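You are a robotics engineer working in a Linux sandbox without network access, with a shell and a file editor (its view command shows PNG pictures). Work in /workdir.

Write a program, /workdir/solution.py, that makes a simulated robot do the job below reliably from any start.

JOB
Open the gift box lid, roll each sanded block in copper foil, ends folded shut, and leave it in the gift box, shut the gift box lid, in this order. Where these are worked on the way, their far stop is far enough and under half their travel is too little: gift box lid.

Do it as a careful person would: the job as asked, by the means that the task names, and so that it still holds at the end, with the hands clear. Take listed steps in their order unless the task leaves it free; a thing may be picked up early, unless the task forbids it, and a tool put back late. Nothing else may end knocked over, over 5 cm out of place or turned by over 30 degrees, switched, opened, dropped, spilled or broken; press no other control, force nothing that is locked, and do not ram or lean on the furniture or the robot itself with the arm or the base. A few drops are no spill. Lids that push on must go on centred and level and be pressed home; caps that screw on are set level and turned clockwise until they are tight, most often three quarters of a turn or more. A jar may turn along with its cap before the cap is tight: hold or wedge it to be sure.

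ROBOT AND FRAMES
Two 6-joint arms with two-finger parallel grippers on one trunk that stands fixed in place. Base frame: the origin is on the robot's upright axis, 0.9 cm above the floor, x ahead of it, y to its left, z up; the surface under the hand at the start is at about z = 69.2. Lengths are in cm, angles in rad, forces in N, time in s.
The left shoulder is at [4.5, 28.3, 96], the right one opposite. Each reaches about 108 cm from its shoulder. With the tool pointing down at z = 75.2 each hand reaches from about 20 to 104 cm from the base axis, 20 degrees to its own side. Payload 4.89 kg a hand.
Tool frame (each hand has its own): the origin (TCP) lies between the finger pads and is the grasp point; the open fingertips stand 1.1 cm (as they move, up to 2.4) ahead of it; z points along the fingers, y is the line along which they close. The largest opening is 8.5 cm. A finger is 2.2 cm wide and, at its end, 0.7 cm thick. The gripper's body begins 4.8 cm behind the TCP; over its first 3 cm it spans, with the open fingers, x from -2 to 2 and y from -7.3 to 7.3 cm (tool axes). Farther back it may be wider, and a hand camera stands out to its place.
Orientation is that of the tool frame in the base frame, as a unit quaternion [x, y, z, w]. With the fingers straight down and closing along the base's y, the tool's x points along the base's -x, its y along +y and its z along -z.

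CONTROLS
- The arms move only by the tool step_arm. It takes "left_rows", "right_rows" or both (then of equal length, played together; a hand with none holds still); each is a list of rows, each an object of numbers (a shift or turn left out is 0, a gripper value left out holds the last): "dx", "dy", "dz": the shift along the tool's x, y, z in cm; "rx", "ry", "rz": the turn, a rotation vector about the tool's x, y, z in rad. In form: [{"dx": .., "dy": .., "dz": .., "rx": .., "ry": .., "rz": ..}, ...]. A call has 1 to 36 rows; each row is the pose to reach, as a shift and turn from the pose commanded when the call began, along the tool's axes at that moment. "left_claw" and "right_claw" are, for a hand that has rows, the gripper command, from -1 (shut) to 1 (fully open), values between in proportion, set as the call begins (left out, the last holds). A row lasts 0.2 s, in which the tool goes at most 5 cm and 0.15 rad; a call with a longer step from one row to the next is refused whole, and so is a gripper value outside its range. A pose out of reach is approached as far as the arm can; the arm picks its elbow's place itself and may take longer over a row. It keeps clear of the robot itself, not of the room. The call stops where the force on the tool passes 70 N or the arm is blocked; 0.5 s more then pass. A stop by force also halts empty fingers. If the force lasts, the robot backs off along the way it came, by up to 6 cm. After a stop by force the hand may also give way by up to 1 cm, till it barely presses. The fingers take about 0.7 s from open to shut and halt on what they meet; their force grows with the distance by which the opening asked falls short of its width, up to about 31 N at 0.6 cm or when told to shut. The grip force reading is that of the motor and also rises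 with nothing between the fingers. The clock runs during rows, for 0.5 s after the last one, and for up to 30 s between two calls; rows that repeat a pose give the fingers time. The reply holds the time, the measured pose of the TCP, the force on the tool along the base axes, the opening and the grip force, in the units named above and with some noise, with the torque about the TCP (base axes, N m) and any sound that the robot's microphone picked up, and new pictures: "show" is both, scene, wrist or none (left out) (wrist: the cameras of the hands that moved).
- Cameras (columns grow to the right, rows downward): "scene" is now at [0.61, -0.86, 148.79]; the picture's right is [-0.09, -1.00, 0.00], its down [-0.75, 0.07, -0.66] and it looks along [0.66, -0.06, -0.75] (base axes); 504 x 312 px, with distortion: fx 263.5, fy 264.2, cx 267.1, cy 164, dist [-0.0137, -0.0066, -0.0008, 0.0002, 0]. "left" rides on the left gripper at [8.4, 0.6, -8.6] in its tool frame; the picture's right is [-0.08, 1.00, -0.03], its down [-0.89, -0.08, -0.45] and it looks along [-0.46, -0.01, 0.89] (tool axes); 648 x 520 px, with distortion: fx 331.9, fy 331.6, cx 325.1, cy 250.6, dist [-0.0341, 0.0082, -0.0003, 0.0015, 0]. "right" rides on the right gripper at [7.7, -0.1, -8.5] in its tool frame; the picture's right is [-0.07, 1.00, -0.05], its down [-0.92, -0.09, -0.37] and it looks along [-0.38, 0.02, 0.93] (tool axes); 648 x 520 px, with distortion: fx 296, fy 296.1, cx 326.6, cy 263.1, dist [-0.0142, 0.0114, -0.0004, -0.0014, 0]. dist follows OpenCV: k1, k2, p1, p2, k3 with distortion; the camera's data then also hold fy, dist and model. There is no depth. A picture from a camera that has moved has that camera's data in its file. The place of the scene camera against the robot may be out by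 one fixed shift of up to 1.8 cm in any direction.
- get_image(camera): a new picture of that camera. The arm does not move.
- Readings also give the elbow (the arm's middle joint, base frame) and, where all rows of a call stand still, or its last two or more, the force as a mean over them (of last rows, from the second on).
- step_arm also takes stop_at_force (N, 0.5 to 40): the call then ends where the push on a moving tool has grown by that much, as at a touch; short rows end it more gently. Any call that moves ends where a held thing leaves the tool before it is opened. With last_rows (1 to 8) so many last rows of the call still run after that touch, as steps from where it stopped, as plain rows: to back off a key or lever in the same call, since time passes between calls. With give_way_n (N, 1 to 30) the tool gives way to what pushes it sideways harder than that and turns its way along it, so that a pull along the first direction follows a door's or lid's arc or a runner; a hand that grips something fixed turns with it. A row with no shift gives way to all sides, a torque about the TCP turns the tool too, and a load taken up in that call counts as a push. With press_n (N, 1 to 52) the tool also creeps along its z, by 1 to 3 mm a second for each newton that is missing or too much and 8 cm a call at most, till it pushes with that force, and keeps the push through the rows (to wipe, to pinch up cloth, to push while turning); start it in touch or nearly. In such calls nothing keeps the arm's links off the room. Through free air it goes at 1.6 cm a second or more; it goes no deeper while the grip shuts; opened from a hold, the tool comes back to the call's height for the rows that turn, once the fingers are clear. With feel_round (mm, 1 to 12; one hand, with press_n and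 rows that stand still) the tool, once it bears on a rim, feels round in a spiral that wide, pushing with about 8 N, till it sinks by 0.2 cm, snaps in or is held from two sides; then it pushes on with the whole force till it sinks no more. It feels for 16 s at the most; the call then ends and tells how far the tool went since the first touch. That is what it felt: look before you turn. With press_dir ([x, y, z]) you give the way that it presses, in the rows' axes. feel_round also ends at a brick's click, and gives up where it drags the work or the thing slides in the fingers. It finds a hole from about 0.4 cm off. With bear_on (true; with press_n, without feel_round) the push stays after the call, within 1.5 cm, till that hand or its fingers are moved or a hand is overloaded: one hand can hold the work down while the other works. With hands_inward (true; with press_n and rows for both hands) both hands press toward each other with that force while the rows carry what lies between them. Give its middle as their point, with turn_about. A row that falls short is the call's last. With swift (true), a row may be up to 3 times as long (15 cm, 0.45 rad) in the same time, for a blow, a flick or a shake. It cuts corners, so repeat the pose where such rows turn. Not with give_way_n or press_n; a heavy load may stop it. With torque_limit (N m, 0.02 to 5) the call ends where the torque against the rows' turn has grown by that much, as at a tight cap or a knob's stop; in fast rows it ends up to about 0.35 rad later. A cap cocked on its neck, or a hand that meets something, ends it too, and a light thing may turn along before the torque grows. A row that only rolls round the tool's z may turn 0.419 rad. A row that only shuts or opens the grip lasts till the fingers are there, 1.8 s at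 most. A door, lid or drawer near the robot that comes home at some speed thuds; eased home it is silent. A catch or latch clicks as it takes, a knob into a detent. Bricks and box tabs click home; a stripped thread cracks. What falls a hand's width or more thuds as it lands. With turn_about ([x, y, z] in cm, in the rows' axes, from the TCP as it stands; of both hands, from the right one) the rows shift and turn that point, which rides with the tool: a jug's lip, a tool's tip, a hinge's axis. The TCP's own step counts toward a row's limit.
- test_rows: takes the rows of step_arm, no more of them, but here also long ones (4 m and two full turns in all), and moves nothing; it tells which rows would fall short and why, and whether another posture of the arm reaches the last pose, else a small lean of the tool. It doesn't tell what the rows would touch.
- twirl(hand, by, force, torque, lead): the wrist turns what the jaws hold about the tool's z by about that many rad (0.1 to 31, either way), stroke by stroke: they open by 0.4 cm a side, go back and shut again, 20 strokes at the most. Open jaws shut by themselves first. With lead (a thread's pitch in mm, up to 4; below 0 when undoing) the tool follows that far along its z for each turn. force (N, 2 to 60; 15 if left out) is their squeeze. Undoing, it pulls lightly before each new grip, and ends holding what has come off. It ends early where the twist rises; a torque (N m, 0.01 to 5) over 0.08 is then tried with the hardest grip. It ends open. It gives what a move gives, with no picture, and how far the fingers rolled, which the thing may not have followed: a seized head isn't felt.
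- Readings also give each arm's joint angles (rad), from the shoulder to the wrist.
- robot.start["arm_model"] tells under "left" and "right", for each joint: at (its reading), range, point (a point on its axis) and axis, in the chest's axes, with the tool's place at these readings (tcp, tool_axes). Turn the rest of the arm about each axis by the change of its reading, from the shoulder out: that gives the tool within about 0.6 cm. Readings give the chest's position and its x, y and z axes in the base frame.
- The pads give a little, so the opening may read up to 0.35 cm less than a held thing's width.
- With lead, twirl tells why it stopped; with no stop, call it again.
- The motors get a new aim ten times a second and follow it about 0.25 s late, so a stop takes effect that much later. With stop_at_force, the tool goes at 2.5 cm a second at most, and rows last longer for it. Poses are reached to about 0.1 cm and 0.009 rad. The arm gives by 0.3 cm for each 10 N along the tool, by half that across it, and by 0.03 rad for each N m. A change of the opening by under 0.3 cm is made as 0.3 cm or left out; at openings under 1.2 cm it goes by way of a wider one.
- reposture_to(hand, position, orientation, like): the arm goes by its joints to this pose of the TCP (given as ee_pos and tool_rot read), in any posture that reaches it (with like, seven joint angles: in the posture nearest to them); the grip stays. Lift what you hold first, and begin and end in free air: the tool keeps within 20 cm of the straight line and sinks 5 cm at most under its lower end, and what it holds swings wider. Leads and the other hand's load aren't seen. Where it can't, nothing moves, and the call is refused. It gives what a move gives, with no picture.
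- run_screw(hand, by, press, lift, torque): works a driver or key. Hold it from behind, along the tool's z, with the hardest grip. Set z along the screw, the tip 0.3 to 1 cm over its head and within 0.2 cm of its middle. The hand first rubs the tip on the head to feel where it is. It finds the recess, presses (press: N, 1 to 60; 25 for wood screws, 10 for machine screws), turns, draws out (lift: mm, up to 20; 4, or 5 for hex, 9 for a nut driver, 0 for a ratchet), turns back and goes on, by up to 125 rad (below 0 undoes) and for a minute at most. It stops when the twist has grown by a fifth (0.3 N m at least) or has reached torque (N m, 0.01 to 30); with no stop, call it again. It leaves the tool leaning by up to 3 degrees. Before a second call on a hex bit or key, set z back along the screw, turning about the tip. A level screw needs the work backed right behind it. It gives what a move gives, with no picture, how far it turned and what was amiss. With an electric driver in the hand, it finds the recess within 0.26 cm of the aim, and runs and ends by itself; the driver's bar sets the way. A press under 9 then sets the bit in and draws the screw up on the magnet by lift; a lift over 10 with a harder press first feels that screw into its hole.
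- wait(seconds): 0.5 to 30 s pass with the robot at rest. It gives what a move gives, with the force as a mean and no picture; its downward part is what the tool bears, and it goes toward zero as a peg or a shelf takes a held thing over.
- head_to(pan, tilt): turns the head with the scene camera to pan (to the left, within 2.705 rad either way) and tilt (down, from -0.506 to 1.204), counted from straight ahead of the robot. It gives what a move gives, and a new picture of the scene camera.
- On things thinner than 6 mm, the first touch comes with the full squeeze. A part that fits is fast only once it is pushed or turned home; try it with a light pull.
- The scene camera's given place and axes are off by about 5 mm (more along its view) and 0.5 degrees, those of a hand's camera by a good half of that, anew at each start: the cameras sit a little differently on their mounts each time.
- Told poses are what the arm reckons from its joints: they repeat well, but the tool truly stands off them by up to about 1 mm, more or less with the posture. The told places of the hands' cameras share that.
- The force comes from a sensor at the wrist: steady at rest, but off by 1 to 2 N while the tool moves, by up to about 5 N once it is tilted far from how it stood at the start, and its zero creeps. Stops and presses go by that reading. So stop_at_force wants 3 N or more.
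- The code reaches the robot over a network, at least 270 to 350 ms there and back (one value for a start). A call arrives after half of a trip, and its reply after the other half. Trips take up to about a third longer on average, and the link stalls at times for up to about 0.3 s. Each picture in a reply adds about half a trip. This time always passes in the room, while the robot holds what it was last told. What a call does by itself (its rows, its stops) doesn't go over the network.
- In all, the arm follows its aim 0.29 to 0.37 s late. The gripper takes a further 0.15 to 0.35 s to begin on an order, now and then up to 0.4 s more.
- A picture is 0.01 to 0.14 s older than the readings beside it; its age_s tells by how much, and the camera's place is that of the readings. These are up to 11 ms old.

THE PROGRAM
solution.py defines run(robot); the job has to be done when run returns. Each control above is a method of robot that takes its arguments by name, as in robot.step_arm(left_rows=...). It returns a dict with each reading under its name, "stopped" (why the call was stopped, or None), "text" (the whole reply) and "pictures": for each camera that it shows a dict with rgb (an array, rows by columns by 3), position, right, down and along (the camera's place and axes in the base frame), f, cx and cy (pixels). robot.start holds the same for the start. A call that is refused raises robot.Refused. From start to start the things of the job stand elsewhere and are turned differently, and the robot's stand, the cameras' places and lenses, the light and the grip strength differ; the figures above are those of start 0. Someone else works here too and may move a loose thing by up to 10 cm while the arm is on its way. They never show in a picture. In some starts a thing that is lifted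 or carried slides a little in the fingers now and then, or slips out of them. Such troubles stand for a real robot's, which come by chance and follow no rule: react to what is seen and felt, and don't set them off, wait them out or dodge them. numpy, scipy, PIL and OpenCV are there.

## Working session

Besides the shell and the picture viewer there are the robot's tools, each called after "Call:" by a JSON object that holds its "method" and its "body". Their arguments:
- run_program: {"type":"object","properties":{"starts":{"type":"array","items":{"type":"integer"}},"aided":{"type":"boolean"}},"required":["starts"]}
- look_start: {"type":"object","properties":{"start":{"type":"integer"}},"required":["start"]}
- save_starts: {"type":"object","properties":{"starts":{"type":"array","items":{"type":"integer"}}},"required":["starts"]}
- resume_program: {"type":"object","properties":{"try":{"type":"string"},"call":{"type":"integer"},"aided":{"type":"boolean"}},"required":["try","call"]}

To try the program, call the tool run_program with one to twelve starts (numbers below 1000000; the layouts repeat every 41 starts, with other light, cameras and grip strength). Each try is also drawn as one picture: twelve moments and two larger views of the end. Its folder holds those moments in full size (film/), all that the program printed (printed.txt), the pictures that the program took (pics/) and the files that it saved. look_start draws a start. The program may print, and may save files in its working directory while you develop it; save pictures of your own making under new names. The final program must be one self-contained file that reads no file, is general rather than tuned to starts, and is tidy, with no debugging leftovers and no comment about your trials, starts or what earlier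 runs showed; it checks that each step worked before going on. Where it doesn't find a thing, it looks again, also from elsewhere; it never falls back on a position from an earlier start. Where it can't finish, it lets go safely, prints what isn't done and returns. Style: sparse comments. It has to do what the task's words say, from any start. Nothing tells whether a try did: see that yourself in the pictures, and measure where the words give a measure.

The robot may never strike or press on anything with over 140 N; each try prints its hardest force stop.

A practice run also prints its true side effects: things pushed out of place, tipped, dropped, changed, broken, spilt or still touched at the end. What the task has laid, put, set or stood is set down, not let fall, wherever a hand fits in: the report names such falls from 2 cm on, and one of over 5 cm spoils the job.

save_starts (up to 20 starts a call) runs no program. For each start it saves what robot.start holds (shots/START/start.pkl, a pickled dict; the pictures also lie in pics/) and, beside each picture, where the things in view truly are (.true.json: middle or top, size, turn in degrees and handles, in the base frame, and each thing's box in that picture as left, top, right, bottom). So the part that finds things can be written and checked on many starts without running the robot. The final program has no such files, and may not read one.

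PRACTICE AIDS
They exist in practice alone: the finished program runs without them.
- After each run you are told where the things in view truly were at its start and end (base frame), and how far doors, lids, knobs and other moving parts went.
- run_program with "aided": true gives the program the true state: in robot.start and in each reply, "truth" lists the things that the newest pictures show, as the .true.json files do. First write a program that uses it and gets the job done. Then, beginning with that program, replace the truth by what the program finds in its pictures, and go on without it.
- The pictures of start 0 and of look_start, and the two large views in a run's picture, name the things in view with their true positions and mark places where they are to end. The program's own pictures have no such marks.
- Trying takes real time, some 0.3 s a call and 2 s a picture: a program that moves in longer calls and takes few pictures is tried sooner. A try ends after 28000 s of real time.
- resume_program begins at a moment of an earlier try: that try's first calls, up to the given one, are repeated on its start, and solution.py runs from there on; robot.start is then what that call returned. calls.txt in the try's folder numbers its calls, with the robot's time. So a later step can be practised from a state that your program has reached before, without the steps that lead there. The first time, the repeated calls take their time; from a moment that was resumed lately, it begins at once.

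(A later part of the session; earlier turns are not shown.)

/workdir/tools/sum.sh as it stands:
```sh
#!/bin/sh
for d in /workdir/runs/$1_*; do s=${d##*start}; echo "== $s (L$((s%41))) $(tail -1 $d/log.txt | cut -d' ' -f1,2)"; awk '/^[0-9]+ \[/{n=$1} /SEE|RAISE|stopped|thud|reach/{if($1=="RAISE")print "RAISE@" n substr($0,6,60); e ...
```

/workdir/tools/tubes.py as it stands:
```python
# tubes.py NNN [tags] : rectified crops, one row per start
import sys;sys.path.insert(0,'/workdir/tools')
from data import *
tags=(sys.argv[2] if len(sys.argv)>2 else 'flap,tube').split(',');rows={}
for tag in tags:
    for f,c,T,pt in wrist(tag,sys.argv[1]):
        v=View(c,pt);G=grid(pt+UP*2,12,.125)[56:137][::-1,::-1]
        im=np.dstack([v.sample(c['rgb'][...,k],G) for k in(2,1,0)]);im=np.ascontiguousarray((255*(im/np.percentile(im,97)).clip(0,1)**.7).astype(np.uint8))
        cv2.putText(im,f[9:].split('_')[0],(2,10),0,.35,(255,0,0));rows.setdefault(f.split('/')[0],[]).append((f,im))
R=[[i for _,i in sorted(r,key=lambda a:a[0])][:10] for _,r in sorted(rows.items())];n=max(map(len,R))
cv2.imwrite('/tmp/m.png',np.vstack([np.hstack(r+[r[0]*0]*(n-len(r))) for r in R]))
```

Call:
{"method": "run_program", "body": {"starts": [9,36,12,2,33,24,50,77,53,43,74,65], "aided": true}}

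```text
start 9: the program ran to its end; ended at 346 s after 121 calls; force stops 0; side effects: none; picture: runs/081_start9/film.png
truly, at the start (base frame, cm): gift box lid middle [75.5, 20.4, 75.9], turned to -0.0 degrees (shut 0.0, open 175.0); gift box top [75.6, 20.4, 70.8], turned -68.0 degrees; copper foil sheet middle [54.2, 21.9, 70.6], its own corners [[44.2, 29.7, 70.8], [47.6, 11.0, 70.8], [64.3, 14.1, 70.8], [60.9, 32.8, 70.8]], 100% lying open; copper foil sheet middle [58.4, -0.7, 70.6], its own corners [[48.3, 7.1, 70.8], [51.7, -11.6, 70.8], [68.4, -8.6, 70.8], [65.0, 10.1, 70.8]], 100% lying open; sanded block middle [53.8, 35.5, 71.5], turned -3.0 degrees; sanded block middle [77.7, -3.5, 71.5], turned 34.0 degrees; gift box middle [75.4, 20.3, 72.9], turned -68.0 degrees
truly, at the end (base frame, cm): gift box lid middle [75.5, 20.5, 75.9], turned to -0.0 degrees (shut 0.0, open 175.0); gift box top [75.6, 20.5, 70.8], turned -90.0 degrees; copper foil sheet middle [54.2, 21.9, 70.6], its own corners [[44.2, 29.7, 70.8], [47.6, 11.0, 70.8], [64.3, 14.1, 70.8], [60.9, 32.8, 70.8]], 100% lying open; copper foil sheet middle [55.6, -0.8, 71.8], its own corners [[53.9, 6.6, 73.1], [58.7, -7.4, 72.1], [55.4, -9.9, 70.6], [52.0, 8.3, 72.5]], 28% lying open; sanded block middle [53.8, 35.5, 71.5], turned -3.0 degrees; gift box middle [75.4, 20.5, 72.9], turned -90.0 degrees
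truly, parts that move: gift box lid turns from 0 (shut) to 175 (open) degrees: -0 at the start, -0 to -0 on the way, -0 at the end

start 36: the program ran to its end; ended at 336 s after 125 calls; force stops 0; side effects: none; picture: runs/081_start36/film.png
truly, at the start (base frame, cm): gift box lid middle [74.5, 7.4, 75.8], turned to -0.0 degrees (shut 0.0, open 175.0); gift box top [74.6, 7.3, 70.7], turned -115.0 degrees; copper foil sheet middle [51.4, 11.0, 70.4], its own corners [[42.7, 20.4, 70.7], [43.1, 1.4, 70.7], [60.0, 1.6, 70.7], [59.7, 20.6, 70.7]], 100% lying open; copper foil sheet middle [51.8, -12.0, 70.4], its own corners [[43.2, -2.6, 70.7], [43.5, -21.6, 70.7], [60.4, -21.4, 70.7], [60.1, -2.4, 70.7]], 100% lying open; sanded block middle [60.2, 28.1, 71.2], turned 154.0 degrees; sanded block middle [74.4, -24.6, 71.2], turned 32.0 degrees
truly, at the end (base frame, cm): gift box lid middle [74.5, 7.4, 75.8], turned to -0.0 degrees (shut 0.0, open 175.0); gift box top [74.6, 7.4, 70.7], turned -90.0 degrees; copper foil sheet middle [51.4, 11.0, 70.4], its own corners [[42.7, 20.4, 70.7], [43.1, 1.4, 70.7], [60.0, 1.6, 70.7], [59.7, 20.6, 70.7]], 100% lying open; copper foil sheet middle [53.7, -11.6, 71.6], its own corners [[54.5, -3.2, 70.8], [60.3, -14.1, 70.7], [52.9, -21.7, 70.5], [49.4, -5.1, 71.2]], 37% lying open; sanded block middle [60.2, 28.1, 71.2], turned 154.0 degrees; sanded block middle [51.1, -12.3, 71.3], turned -89.0 degrees; gift box middle [74.4, 7.4, 72.7], turned -90.0 degrees
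truly, parts that move: gift box lid turns from 0 (shut) to 175 (open) degrees: -0 at the start, -0 to -0 on the way, -0 at the end

start 12: the program ran to its end; ended at 368 s after 133 calls; force stops 0; side effects: none; picture: runs/081_start12/film.png
truly, at the start (base frame, cm): gift box lid middle [72.8, 9.7, 75.7], turned to -0.0 degrees (shut 0.0, open 175.0); gift box top [72.9, 9.6, 70.7], turned -96.0 degrees; copper foil sheet middle [51.3, 19.0, 70.4], its own corners [[41.6, 27.2, 70.7], [44.2, 8.4, 70.7], [61.0, 10.7, 70.7], [58.4, 29.5, 70.7]], 100% lying open; copper foil sheet middle [54.4, -3.8, 70.4], its own corners [[44.8, 4.5, 70.7], [47.3, -14.4, 70.7], [64.1, -12.1, 70.7], [61.6, 6.7, 70.7]], 100% lying open; sanded block middle [58.2, 38.9, 71.3], turned -159.0 degrees; sanded block middle [76.4, -12.3, 71.3], turned -163.0 degrees
truly, at the end (base frame, cm): gift box lid middle [75.2, 9.9, 75.7], turned to -0.0 degrees (shut 0.0, open 175.0); gift box top [75.3, 9.9, 70.7], turned -95.0 degrees; copper foil sheet middle [51.3, 19.0, 70.4], its own corners [[41.6, 27.2, 70.7], [44.2, 8.4, 70.7], [61.0, 10.7, 70.7], [58.4, 29.5, 70.7]], 100% lying open; copper foil sheet middle [54.0, -3.0, 71.9], its own corners [[51.5, 5.8, 71.6], [54.7, -9.7, 72.7], [56.3, -13.2, 72.3], [50.9, 4.7, 72.9]], 29% lying open; sanded block middle [58.2, 38.9, 71.3], turned -159.0 degrees; sanded block middle [54.5, -3.2, 71.7], turned 98.0 degrees; gift box middle [75.1, 9.9, 72.7], turned -95.0 degrees
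truly, parts that move: gift box lid turns from 0 (shut) to 175 (open) degrees: -0 at the start, -0 to -0 on the way, -0 at the end

start 2: the program ran to its end; ended at 316 s after 109 calls; force stops 0; side effects: none; picture: runs/081_start2/film.png
truly, at the start (base frame, cm): gift box lid middle [70.9, 21.3, 75.9], turned to -0.0 degrees (shut 0.0, open 175.0); gift box top [71.0, 21.3, 70.8], turned -85.0 degrees; copper foil sheet middle [51.2, 23.8, 70.6], its own corners [[41.0, 31.4, 70.8], [44.9, 12.8, 70.8], [61.5, 16.2, 70.8], [57.6, 34.8, 70.8]], 100% lying open; copper foil sheet middle [55.9, 1.3, 70.6], its own corners [[45.7, 8.9, 70.8], [49.5, -9.7, 70.8], [66.2, -6.3, 70.8], [62.3, 12.3, 70.8]], 100% lying open; sanded block middle [65.4, 43.2, 71.4], turned -91.0 degrees; sanded block middle [72.4, -8.8, 71.4], turned -176.0 degrees
truly, at the end (base frame, cm): gift box lid middle [70.9, 21.3, 75.9], turned to -0.0 degrees (shut 0.0, open 175.0); gift box top [71.0, 21.3, 70.8], turned -85.0 degrees; copper foil sheet middle [51.2, 23.8, 70.6], its own corners [[41.0, 31.4, 70.8], [44.9, 12.8, 70.8], [61.5, 16.2, 70.8], [57.6, 34.8, 70.8]], 100% lying open; copper foil sheet middle [53.3, 0.3, 72.1], its own corners [[53.0, 6.7, 71.7], [55.7, -4.8, 73.3], [53.3, -8.7, 71.1], [49.6, 8.9, 71.8]], 25% lying open; sanded block middle [65.4, 43.2, 71.4], turned -91.0 degrees; gift box middle [70.8, 21.3, 72.9], turned -85.0 degrees
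truly, parts that move: gift box lid turns from 0 (shut) to 175 (open) degrees: -0 at the start, -0 to -0 on the way, -0 at the end

start 33: the program ran to its end; ended at 313 s after 118 calls; force stops 0; side effects: none; picture: runs/081_start33/film.png
truly, at the start (base frame, cm): gift box lid middle [77.2, -18.9, 75.7], turned to -0.0 degrees (shut 0.0, open 175.0); gift box top [77.2, -18.9, 70.6], turned 110.0 degrees; copper foil sheet middle [57.4, 7.7, 70.4], its own corners [[51.5, 19.0, 70.6], [46.9, 0.5, 70.6], [63.4, -3.5, 70.6], [67.9, 15.0, 70.6]], 100% lying open; copper foil sheet middle [52.0, -14.6, 70.4], its own corners [[46.0, -3.4, 70.6], [41.5, -21.8, 70.6], [58.0, -25.9, 70.6], [62.5, -7.4, 70.6]], 100% lying open; sanded block middle [81.8, 7.0, 71.2], turned 54.0 degrees; sanded block middle [68.6, -33.0, 71.2], turned -37.0 degrees
truly, at the end (base frame, cm): gift box lid middle [77.3, -17.0, 75.7], turned to -0.0 degrees (shut 0.0, open 175.0); gift box top [77.2, -17.0, 70.6], turned 90.0 degrees; copper foil sheet middle [55.4, 8.4, 71.5], its own corners [[54.7, 10.7, 74.3], [55.7, 0.9, 70.3], [52.1, 0.1, 74.1], [55.9, 17.0, 71.6]], 24% lying open; copper foil sheet middle [52.0, -14.6, 70.4], its own corners [[46.0, -3.4, 70.6], [41.5, -21.8, 70.6], [58.0, -25.9, 70.6], [62.5, -7.4, 70.6]], 100% lying open; sanded block middle [54.9, 8.1, 71.7], turned 76.0 degrees; sanded block middle [68.6, -33.0, 71.2], turned -37.0 degrees; gift box middle [77.4, -17.0, 72.6], turned 90.0 degrees
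truly, parts that move: gift box lid turns from 0 (shut) to 175 (open) degrees: -0 at the start, -0 to -0 on the way, -0 at the end

start 24: the program ran to its end; ended at 328 s after 117 calls; force stops 0; side effects: none; picture: runs/081_start24/film.png
truly, at the start (base frame, cm): gift box lid middle [59.9, -1.8, 74.7], turned to -0.0 degrees (shut 0.0, open 175.0); gift box top [60.0, -1.8, 69.6], turned -116.0 degrees; copper foil sheet middle [41.6, 15.4, 69.3], its own corners [[34.8, 26.2, 69.6], [31.7, 7.5, 69.6], [48.4, 4.7, 69.6], [51.6, 23.4, 69.6]], 100% lying open; copper foil sheet middle [37.9, -7.2, 69.3], its own corners [[31.1, 3.5, 69.6], [28.0, -15.2, 69.6], [44.7, -18.0, 69.6], [47.8, 0.7, 69.6]], 100% lying open; sanded block middle [60.7, 23.3, 70.1], turned 102.0 degrees; sanded block middle [57.2, -24.0, 70.1], turned 38.0 degrees
truly, at the end (base frame, cm): gift box lid middle [69.8, -3.8, 74.7], turned to -0.0 degrees (shut 0.0, open 175.0); gift box top [69.9, -3.9, 69.6], turned -100.0 degrees; copper foil sheet middle [50.5, 13.4, 70.7], its own corners [[52.9, 21.2, 70.2], [50.4, 6.0, 70.7], [47.3, 3.6, 70.6], [51.0, 21.6, 69.3]], 26% lying open; copper foil sheet middle [37.9, -7.2, 69.3], its own corners [[31.1, 3.5, 69.6], [28.0, -15.2, 69.6], [44.7, -18.0, 69.6], [47.8, 0.7, 69.6]], 100% lying open; sanded block middle [57.2, -24.0, 70.1], turned 38.0 degrees; gift box middle [69.7, -3.8, 71.6], turned -100.0 degrees
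truly, parts that move: gift box lid turns from 0 (shut) to 175 (open) degrees: -0 at the start, -0 to -0 on the way, -0 at the end

start 50: the program ran to its end; ended at 292 s after 105 calls; force stops 0; side effects: none; picture: runs/081_start50/film.png
truly, at the start (base frame, cm): gift box lid middle [75.5, 20.4, 75.9], turned to -0.0 degrees (shut 0.0, open 175.0); gift box top [75.6, 20.4, 70.8], turned -68.0 degrees; copper foil sheet middle [54.2, 21.9, 70.6], its own corners [[44.2, 29.7, 70.8], [47.6, 11.0, 70.8], [64.3, 14.1, 70.8], [60.9, 32.8, 70.8]], 100% lying open; copper foil sheet middle [58.4, -0.7, 70.6], its own corners [[48.3, 7.1, 70.8], [51.7, -11.6, 70.8], [68.4, -8.6, 70.8], [65.0, 10.1, 70.8]], 100% lying open; sanded block middle [53.8, 35.5, 71.5], turned -3.0 degrees; sanded block middle [77.7, -3.5, 71.5], turned 34.0 degrees
truly, at the end (base frame, cm): gift box lid middle [75.5, 20.4, 75.9], turned to -0.0 degrees (shut 0.0, open 175.0); gift box top [75.6, 20.4, 70.8], turned -90.0 degrees; copper foil sheet middle [54.2, 21.9, 70.6], its own corners [[44.2, 29.7, 70.8], [47.6, 11.0, 70.8], [64.3, 14.1, 70.8], [60.9, 32.8, 70.8]], 100% lying open; copper foil sheet middle [56.2, -1.0, 71.9], its own corners [[55.1, 8.4, 73.7], [55.1, -2.4, 70.6], [60.8, -11.4, 71.5], [53.2, 4.5, 70.7]], 27% lying open; sanded block middle [53.8, 35.5, 71.5], turned -3.0 degrees; sanded block middle [56.3, -1.1, 72.0], turned -81.0 degrees; gift box middle [75.4, 20.4, 72.9], turned -90.0 degrees
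truly, parts that move: gift box lid turns from 0 (shut) to 175 (open) degrees: -0 at the start, -0 to -0 on the way, -0 at the end

start 77: the program ran to its end; ended at 246 s after 90 calls; force stops 0; side effects: none; picture: runs/081_start77/film.png
truly, at the start (base frame, cm): gift box lid middle [74.5, 7.4, 75.8], turned to -0.0 degrees (shut 0.0, open 175.0); gift box top [74.6, 7.3, 70.7], turned -115.0 degrees; copper foil sheet middle [51.4, 11.0, 70.4], its own corners [[42.7, 20.4, 70.7], [43.1, 1.4, 70.7], [60.0, 1.6, 70.7], [59.7, 20.6, 70.7]], 100% lying open; copper foil sheet middle [51.8, -12.0, 70.4], its own corners [[43.2, -2.6, 70.7], [43.5, -21.6, 70.7], [60.4, -21.4, 70.7], [60.1, -2.4, 70.7]], 100% lying open; sanded block middle [60.2, 28.1, 71.2], turned 154.0 degrees; sanded block middle [74.4, -24.6, 71.2], turned 32.0 degrees; gift box middle [74.4, 7.4, 72.7], turned -115.0 degrees
truly, at the end (base frame, cm): gift box lid middle [74.5, 7.4, 75.8], turned to -0.0 degrees (shut 0.0, open 175.0); copper foil sheet middle [51.4, 11.0, 70.4], its own corners [[42.8, 20.4, 70.7], [43.1, 1.4, 70.7], [60.0, 1.6, 70.7], [59.7, 20.6, 70.7]], 100% lying open; copper foil sheet middle [51.0, -12.0, 71.5], its own corners [[51.4, -2.7, 72.4], [52.8, -19.0, 71.4], [51.6, -21.9, 70.4], [51.3, -3.0, 70.4]], 24% lying open; sanded block middle [60.2, 28.1, 71.2], turned 154.0 degrees; sanded block middle [51.3, -11.8, 71.4], turned -87.0 degrees; gift box middle [74.4, 7.4, 72.7], turned -90.0 degrees
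truly, parts that move: gift box lid turns from 0 (shut) to 175 (open) degrees: -0 at the start, -0 to -0 on the way, -0 at the end

start 53: the program ran to its end; ended at 308 s after 109 calls; force stops 0; side effects: none; picture: runs/081_start53/film.png
truly, at the start (base frame, cm): gift box lid middle [72.8, 9.7, 75.7], turned to -0.0 degrees (shut 0.0, open 175.0); gift box top [72.9, 9.6, 70.7], turned -96.0 degrees; copper foil sheet middle [51.3, 19.0, 70.4], its own corners [[41.6, 27.2, 70.7], [44.2, 8.4, 70.7], [61.0, 10.7, 70.7], [58.4, 29.5, 70.7]], 100% lying open; copper foil sheet middle [54.4, -3.8, 70.4], its own corners [[44.8, 4.5, 70.7], [47.3, -14.4, 70.7], [64.1, -12.1, 70.7], [61.6, 6.7, 70.7]], 100% lying open; sanded block middle [58.2, 38.9, 71.3], turned -159.0 degrees; sanded block middle [76.4, -12.3, 71.3], turned -163.0 degrees; gift box middle [72.7, 9.7, 72.7], turned -96.0 degrees
truly, at the end (base frame, cm): gift box lid middle [74.8, 9.6, 75.7], turned to -0.0 degrees (shut 0.0, open 175.0); gift box top [74.9, 9.6, 70.7], turned -97.0 degrees; copper foil sheet middle [51.3, 19.0, 70.4], its own corners [[41.6, 27.2, 70.7], [44.2, 8.4, 70.7], [61.0, 10.7, 70.7], [58.4, 29.5, 70.7]], 100% lying open; copper foil sheet middle [53.2, -3.9, 71.6], its own corners [[55.5, 4.0, 70.7], [51.5, -7.6, 70.4], [51.6, -11.8, 70.4], [50.3, 3.9, 73.7]], 25% lying open; sanded block middle [58.2, 38.9, 71.3], turned -159.0 degrees; sanded block middle [51.8, -3.3, 71.7], turned -81.0 degrees; gift box middle [74.7, 9.6, 72.7], turned -97.0 degrees
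truly, parts that move: gift box lid turns from 0 (shut) to 175 (open) degrees: -0 at the start, -0 to -0 on the way, -0 at the end

start 43: the program ran to its end; ended at 268 s after 95 calls; force stops 0; side effects: none; picture: runs/081_start43/film.png
truly, at the start (base frame, cm): gift box lid middle [70.9, 21.3, 75.9], turned to -0.0 degrees (shut 0.0, open 175.0); gift box top [71.0, 21.3, 70.8], turned -85.0 degrees; copper foil sheet middle [51.2, 23.8, 70.6], its own corners [[41.0, 31.4, 70.8], [44.9, 12.8, 70.8], [61.5, 16.2, 70.8], [57.6, 34.8, 70.8]], 100% lying open; copper foil sheet middle [55.9, 1.3, 70.6], its own corners [[45.7, 8.9, 70.8], [49.5, -9.7, 70.8], [66.2, -6.3, 70.8], [62.3, 12.3, 70.8]], 100% lying open; sanded block middle [65.4, 43.2, 71.4], turned -91.0 degrees; sanded block middle [72.4, -8.8, 71.4], turned -176.0 degrees; gift box middle [70.8, 21.3, 72.9], turned -85.0 degrees
truly, at the end (base frame, cm): gift box lid middle [70.9, 21.3, 75.9], turned to -0.0 degrees (shut 0.0, open 175.0); gift box top [71.0, 21.3, 70.8], turned -85.0 degrees; copper foil sheet middle [51.2, 23.8, 70.6], its own corners [[41.0, 31.4, 70.8], [44.9, 12.8, 70.8], [61.5, 16.2, 70.8], [57.6, 34.8, 70.8]], 100% lying open; copper foil sheet middle [53.5, 1.1, 71.8], its own corners [[52.7, 3.1, 70.5], [55.9, -6.6, 72.6], [53.2, -7.2, 71.0], [51.9, 10.8, 71.3]], 26% lying open; sanded block middle [65.4, 43.2, 71.4], turned -91.0 degrees; sanded block middle [53.6, 1.3, 71.8], turned 102.0 degrees; gift box middle [70.8, 21.3, 72.9], turned -85.0 degrees
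truly, parts that move: gift box lid turns from 0 (shut) to 175 (open) degrees: -0 at the start, -0 to -0 on the way, -0 at the end

start 74: the program ran to its end; ended at 257 s after 96 calls; force stops 0; side effects: none; picture: runs/081_start74/film.png
truly, at the start (base frame, cm): gift box lid middle [77.2, -18.9, 75.7], turned to -0.0 degrees (shut 0.0, open 175.0); gift box top [77.2, -18.9, 70.6], turned 110.0 degrees; copper foil sheet middle [57.4, 7.7, 70.4], its own corners [[51.5, 19.0, 70.6], [46.9, 0.5, 70.6], [63.4, -3.5, 70.6], [67.9, 15.0, 70.6]], 100% lying open; copper foil sheet middle [52.0, -14.6, 70.4], its own corners [[46.0, -3.4, 70.6], [41.5, -21.8, 70.6], [58.0, -25.9, 70.6], [62.5, -7.4, 70.6]], 100% lying open; sanded block middle [81.8, 7.0, 71.2], turned 54.0 degrees; sanded block middle [68.6, -33.0, 71.2], turned -37.0 degrees; red cradle middle [65.3, -84.2, 80.4], turned -90.0 degrees
truly, at the end (base frame, cm): gift box lid middle [77.3, -16.9, 75.7], turned to -0.0 degrees (shut 0.0, open 175.0); gift box top [77.2, -16.9, 70.6], turned 90.0 degrees; copper foil sheet middle [55.2, 9.0, 72.3], its own corners [[58.4, 16.3, 72.8], [53.5, 3.5, 72.3], [55.8, -0.6, 71.4], [58.8, 17.9, 71.8]], 28% lying open; copper foil sheet middle [52.0, -14.6, 70.4], its own corners [[46.0, -3.4, 70.6], [41.5, -21.8, 70.6], [58.0, -25.9, 70.6], [62.5, -7.4, 70.6]], 100% lying open; sanded block middle [55.0, 7.7, 71.3], turned 77.0 degrees; sanded block middle [68.6, -33.0, 71.2], turned -37.0 degrees; gift box middle [77.4, -16.9, 72.6], turned 90.0 degrees
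truly, parts that move: gift box lid turns from 0 (shut) to 175 (open) degrees: -0 at the start, -0 to -0 on the way, -0 at the end

start 65: the program ran to its end; ended at 300 s after 107 calls; force stops 0; side effects: none; picture: runs/081_start65/film.png
truly, at the start (base frame, cm): gift box lid middle [59.9, -1.8, 74.7], turned to -0.0 degrees (shut 0.0, open 175.0); gift box top [60.0, -1.8, 69.6], turned -116.0 degrees; copper foil sheet middle [41.6, 15.5, 69.3], its own corners [[34.8, 26.2, 69.6], [31.7, 7.5, 69.6], [48.4, 4.7, 69.6], [51.5, 23.4, 69.6]], 100% lying open; copper foil sheet middle [37.9, -7.2, 69.3], its own corners [[31.1, 3.5, 69.6], [28.0, -15.2, 69.6], [44.7, -18.0, 69.6], [47.8, 0.7, 69.6]], 100% lying open; sanded block middle [60.7, 23.3, 70.1], turned 102.0 degrees; sanded block middle [57.3, -24.0, 70.1], turned 38.0 degrees; gift box middle [59.8, -1.7, 71.6], turned -116.0 degrees
truly, at the end (base frame, cm): gift box lid middle [67.9, -1.8, 74.7], turned to -0.0 degrees (shut 0.0, open 175.0); gift box top [68.0, -1.8, 69.6], turned -100.0 degrees; copper foil sheet middle [41.6, 15.5, 69.3], its own corners [[34.8, 26.2, 69.6], [31.7, 7.5, 69.6], [48.4, 4.7, 69.6], [51.6, 23.4, 69.6]], 100% lying open; copper foil sheet middle [46.3, -6.6, 70.7], its own corners [[48.7, 0.8, 69.5], [45.7, -16.4, 71.3], [43.5, -14.6, 69.3], [46.1, 3.5, 70.8]], 28% lying open; sanded block middle [60.7, 23.3, 70.1], turned 102.0 degrees; gift box middle [67.8, -1.8, 71.6], turned -100.0 degrees
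truly, parts that move: gift box lid turns from 0 (shut) to 175 (open) degrees: -0 at the start, -0 to -0 on the way, -0 at the end
```

```bash
cd /workdir; tools/sum.sh 081 | sed 's/.*DROP/DROP/' | cut -c1-420; python3 tools/tubes.py 081 tube; python3 - <<'E'
import cv2,numpy as np
im=cv2.imread('/tmp/m.png');h=im.shape[0]//2
cv2.imwrite('/tmp/m.png',cv2.resize(np.hstack([im[:h],im[h:]]),None,fx=1.0 if im.shape[1]>800 else 1.35,fy=1.0 if im.shape[1]>800 else 1.35))
E
```

```text
== 12 (L12) SEE tube22r
DROP (7, 0) False;RAISE@81 the block has slipped out;tube20r off1.4 [8.5 21.5] ERR[1.9 -0.7 -0.3];102 [278] clasp stopped in row 1 (right hand): the held thing left the tool; the commanded pose is now the mea;take [3.3 -0.2] 0.32 q 1.9 1 w 1.93;tube22r off0.7 [5.9 19.4] ERR[-0.7 -0.3 0.3];
== 2 (L2) SEE tube20l
DROP (7, 0) False;RAISE@65 the block has slipped out;tube18l off2.0 [9. 20.7] ERR[2.9 0.2 -0.1];take [3. -0.8] -0.58 q 1.8 1 w 1.96;tube20l [4.8 18.1] ERR[0.1 -0.1 -0.4];
== 24 (L24) SEE tube22l
DROP (4, 0) False;RAISE@76 the block has slipped out;tube20l off2.6 [12.2 19.7] ERR[14.4 24.3 2.7];take [2.4 0.5] 0.27 q 0.3 0 w 2.52;tube22l off1.0 [5.1 19.] ERR[-0.6 -0.3 0.2];
== 33 (L33) SEE tube20l
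DROP (8, 0.5) False;RAISE@71 the block has slipped out;tube18l off0.8 [9.6 20.2] ERR[0.6 0.2 1.4];take [0.5 0.5] -0.14 q 1.4 1 w 1.92;103 [268] smooth_flap stopped in row 3 (right hand): the held thing left the tool; the commanded pose is now t;tube20l off1.0 [4.1 17.5] ERR[1. -0. 1.4];
== 36 (L36) SEE tube22r
DROP (7, 0) False;RAISE@77 the block has slipped out;tube20r off1.6 [9.8 21.1] ERR[-2.2 0.3 -1.1];90 [236] clasp stopped in row 1 (left hand): the held thing left the tool; the commanded pose is now the measu;take [2.6 0.4] 0.27 q 1.4 1 w 1.8;tube22r [2.8 12.];
== 43 (L2) SEE tube19r
DROP (7, 0) False;RAISE@63 the block has slipped out;tube17r off1.3 [9.7 20.8] ERR[1.8 0.1 1.4];take [1.8 -0.6] -0.37 q 1.5 1 w 1.97;tube19r [5.4 17.8] ERR[0. 0.1 -1.];
== 50 (L9) SEE tube20r
DROP (7, 0) False;RAISE@71 the block has slipped out;tube18l off0.7 [9.9 21.1] ERR[-1.9 0.3 -1.1];take [1.8 0.] 0.23 q 1.3 1 w 2.04;tube20r off0.7 [4.4 19.9] ERR[-0.5 0. 0.7];
== 53 (L12) SEE tube20r
DROP (7, 0) False;RAISE@71 the block has slipped out;tube18r off1.5 [9.2 21.1] ERR[-2.8 0.8 0.2];87 [243] clasp stopped in row 1 (left hand): the held thing left the tool; the commanded pose is now the measu;take [3. -0.1] 0.36 q 1.6 1 w 1.92;tube20r off1.7 [4.7 16.2] ERR[-1.8 0.4 -1.7];
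== 65 (L24) SEE tube22r
DROP (4, 0) False;RAISE@74 the block has slipped out;tube20r off3.0 [12.7 20.5] ERR[14. -22.6 -3.8];take [2.7 -0.2] -0.39 q 0.1 0 w 2.56;tube22r [4.4 19.7] ERR[-0. -0.5 -0.2];
== 74 (L33) SEE tube20l
DROP (8, 0.5) False;RAISE@71 the block has slipped out;tube18l off2.3 [8.1 21.2] ERR[3.6 0.9 2.9];take [4.4 0.1] 0.02 q 2.1 3 w 1.92;tube20l off1.7 [5. 15.9] ERR[0.7 2.1 -0.3];
== 77 (L36) SEE tube20r
DROP (7, 0) True;tube20r [3.4 19.1] ERR[0.1 0.4 0.1];
== 9 (L9) SEE tube20r
DROP (7, 0) False;RAISE@71 the block has slipped out;tube18l off2.0 [10.1 20.8] ERR[1.2 -21.2 5.8];take [2.2 0.7] 0.58 q 1.2 1 w 1.97;tube20r off0.6 [5.3 18.4] ERR[0.2 -0.2 -0.9];
```

View /tmp/m.png

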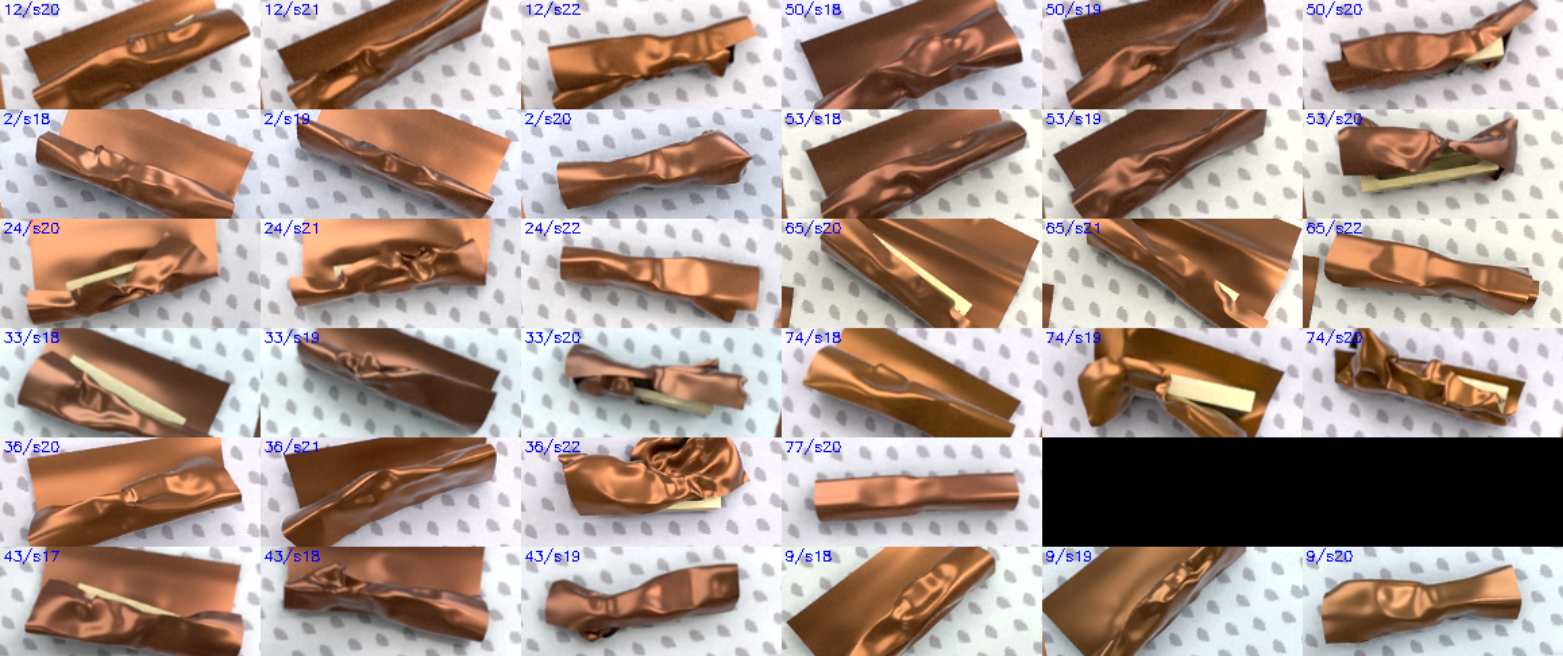

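```bash
cd /workdir && for s in 36 33 53 9; do echo == $s; sed -n '/SEE DROP/,$p' runs/081_start$s/log.txt | sed -n '/SEE take/,$p' | cut -c1-170; done
```

```text
== 36
SEE take [2.6 0.4] 0.27 q 1.4 1 w 1.8
110 [290] smooth_flap L22 p[53.43 -9.77 74.71] f[-0 0 -1] w1.8 g8 R22 p[51.47 -11.81 78.44] f[1 -1 -1] w8.52 g0
111 [292] smooth_flap R9 p[54.46 -11.82 75.59] f[-0 -0 1] w8.56 g0
112 [295] smooth_flap R10 p[48.89 -11.87 81.58] f[1 -1 -1] w8.52 g0
113 [300] hand_over L20 p[53.43 -9.77 74.67] f[-0 -0 -1] w1.8 g7 R20 p[51.37 -15.03 74.98] f[1 -1 -1] w5.64 g0
114 [302] clasp R1 p[51.33 -15.04 74.97] f[1 -1 -1] w2.76 g23
115 [305] hand_over L10 p[56.64 2.29 78.28] f[0 -0 -0] w3.08 g0
116 [311] hand_over L24 p[51.33 -9.85 74 ] f[-3 -0 5] w4.8 g0 R24 p[53.66 -15.02 74.16] f[1 -0 0] w2.76 g23
117 [313] clasp L1 p[51.39 -9.84 73.79] f[-0 1 -0] w1.84 g17
118 [316] hand_over R10 p[57.5 -26.97 77.58] f[0 -0 0] w3.96 g0
119 [321] hand_over L21 p[53.45 -9.79 73.65] f[0 0 -1] w1.8 g17 R21 p[51.27 -15.02 74.12] f[-1 -1 2] w5.64 g0
120 [324] clasp R1 p[51.35 -15.03 74.06] f[4 -1 2] w2.64 g17
121 [327] hand_over L10 p[56.58 2.28 77.39] f[0 0 -1] w3.12 g0
122 [329] turn_to R7 p[51.29 -15.08 73.3 ] f[1 0 -0] w2.64 g16
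123 [332] release R6 p[51.27 -15.1 82.23] f[0 -0 -2] w4.04 g0
124 [336] look L16 p[56.64 21.9 87.65] f[0 0 0] w3.12 g0 R16 p[51.3 -12.45 88.48] f[0 -0 -1] w8.48 g0
125 [0] picture
SEE tube22r  [ 2.8 12. ] 
== 33
SEE take [0.5 0.5] -0.14 q 1.4 1 w 1.92
101 [264] smooth_flap L18 p[54.97 7.61 78.43] f[-0 0 0] w8.51 g0 R18 p[56.36 5.24 74.66] f[-1 -1 -1] w1.92 g6
102 [266] smooth_flap L9 p[57.9 6.96 75.49] f[-1 0 1] w8.51 g1
103 [268] smooth_flap L10 p[56.85 7.18 76.97] f[1 0 0] w8.51 g0 stopped in row 3 (right hand): the held thing left the tool; the commanded pose is now the measured one
104 [269] smooth_flap L1 p[56.76 7.19 77.13] f[1 0 -1] w8.51 g0
105 [271] smooth_flap L8 p[52.55 8.23 81.49] f[1 0 -0] w8.51 g0
106 [276] hand_over L20 p[55.51 10.84 74.84] f[-0 0 -1] w5.6 g0 R20 p[56.38 5.24 74.65] f[-0 -1 -1] w1.92 g6
107 [278] clasp L1 p[55.47 10.84 74.82] f[-0 0 -0] w2.82 g24
108 [282] hand_over R10 p[56.94 -7.27 78.18] f[-1 -1 -0] w3.14 g0
109 [288] hand_over L24 p[57.87 10.18 74.05] f[1 0 0] w2.82 g23 R24 p[54.48 5.73 73.87] f[-4 2 5] w4.83 g0
110 [290] clasp R1 p[54.55 5.69 73.7 ] f[-0 4 -0] w1.98 g33
111 [293] hand_over L10 p[64.19 21.04 77.57] f[0 -1 -0] w4.0 g0
112 [298] hand_over L21 p[55.52 10.86 74.07] f[-2 1 4] w5.7 g0 R21 p[56.44 5.25 73.67] f[-0 -2 -1] w1.95 g33
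113 [300] clasp L1 p[55.57 10.83 73.98] f[1 0 3] w2.82 g33
114 [303] hand_over R10 p[56.95 -7.28 77.29] f[-0 -1 -1] w3.07 g0
115 [306] turn_to L7 p[55.52 10.78 73.26] f[1 -0 2] w2.82 g33
116 [308] release L6 p[55.48 10.83 82.08] f[1 0 -1] w4.19 g0
117 [313] look L19 p[55.03 8.26 88.46] f[0 1 -1] w8.48 g0 R19 p[57.06 -21.92 87.45] f[-0 1 -0] w3.07 g0
118 [0] picture
SEE tube20l off1.0 [ 4.1 17.5] ERR[ 1.  -0.   1.4]
== 53
SEE take [ 3.  -0.1] 0.36 q 1.6 1 w 1.92
94 [258] smooth_flap L18 p[53.81 -1.32 74.64] f[0 3 -0] w1.88 g16 R18 p[52.26 -3.55 78.52] f[-0 -0 2] w8.48 g0
95 [260] smooth_flap R9 p[55.27 -3.14 75.6 ] f[-2 0 3] w8.52 g0
96 [263] smooth_flap R10 p[49.8 -3.85 81.55] f[0 -0 1] w8.48 g0
97 [268] hand_over L20 p[53.83 -1.33 74.65] f[-0 3 0] w1.88 g15 R20 p[52.42 -6.83 75.01] f[0 -1 1] w5.8 g0
98 [271] clasp R1 p[52.33 -6.78 74.91] f[-3 -1 2] w2.92 g26
99 [274] hand_over L10 p[55.75 11 78.23] f[0 2 0] w3.08 g0
100 [280] hand_over L24 p[51.93 -1.56 73.91] f[-1 -6 6] w4.84 g0 R24 p[54.77 -6.46 74.09] f[0 0 -2] w2.92 g27
101 [282] clasp L1 p[51.95 -1.56 73.67] f[1 -5 0] w1.92 g22
102 [286] hand_over R10 p[59.96 -17.82 77.52] f[-1 0 -2] w4.12 g0
103 [291] hand_over L21 p[53.77 -1.32 73.72] f[0 2 0] w1.92 g16 R21 p[52.37 -6.8 74.15] f[-1 -0 5] w5.84 g0
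104 [293] clasp R1 p[52.43 -6.79 74.1 ] f[2 -0 5] w2.92 g22
105 [298] hand_over L10 p[55.77 10.92 77.31] f[1 2 0] w3.12 g0
106 [300] turn_to R7 p[52.48 -6.71 73.22] f[1 -0 2] w2.88 g21
107 [302] release R6 p[52.43 -6.73 82.21] f[-0 0 -1] w4.28 g0
108 [307] look L19 p[55.78 22.01 87.49] f[1 -0 0] w3.12 g0 R19 p[52.04 -4.22 88.49] f[-0 0 -0] w8.48 g0
109 [0] picture
SEE tube20r off1.7 [ 4.7 16.2] ERR[-1.8  0.4 -1.7]
== 9
SEE take [2.2 0.7] 0.58 q 1.2 1 w 1.97
106 [296] smooth_flap L18 p[57.5 1.69 74.87] f[-2 -1 1] w1.97 g11 R18 p[55.98 -0.53 78.61] f[-0 -0 -1] w8.53 g0
107 [299] smooth_flap R9 p[59.01 -0.01 75.74] f[-0 -0 -0] w8.53 g0
108 [302] smooth_flap R10 p[53.63 -1.09 81.82] f[0 -0 -2] w8.53 g0
109 [307] hand_over L20 p[57.51 1.68 74.87] f[-2 -1 1] w1.97 g11 R20 p[56.31 -3.81 75.09] f[-0 0 -1] w5.81 g0
110 [310] clasp R1 p[56.35 -3.8 75.11] f[-2 -1 -1] w2.97 g11
111 [313] hand_over L10 p[58.81 14.22 78.27] f[-2 -1 2] w3.08 g0
112 [319] hand_over L24 p[55.62 1.35 74.03] f[-2 -1 4] w4.75 g0 R24 p[58.74 -3.27 74.17] f[1 -0 1] w2.97 g12
113 [321] clasp L1 p[55.71 1.36 73.86] f[0 -0 -0] w2.05 g18
114 [325] hand_over R10 p[64.37 -14.53 77.76] f[1 -1 2] w4.05 g0
115 [330] hand_over L21 p[57.48 1.73 73.84] f[-2 -0 1] w2.05 g18 R21 p[56.28 -3.79 74.3 ] f[-1 -2 3] w5.89 g0
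116 [332] clasp R1 p[56.35 -3.79 74.25] f[1 -0 0] w2.97 g15
117 [336] hand_over L10 p[58.77 14.14 77.37] f[-2 -1 2] w3.13 g0
118 [338] turn_to R7 p[56.37 -3.77 73.46] f[1 -0 2] w2.97 g12
119 [341] release R6 p[56.32 -3.7 82.4 ] f[0 -0 -0] w4.35 g0
120 [346] look L19 p[58.78 22.77 87.67] f[-0 -0 0] w3.13 g0 R19 p[55.82 -1.24 88.55] f[1 -0 0] w8.53 g0
121 [0] picture
SEE tube20r off0.6 [ 5.3 18.4] ERR[ 0.2 -0.2 -0.9]
```

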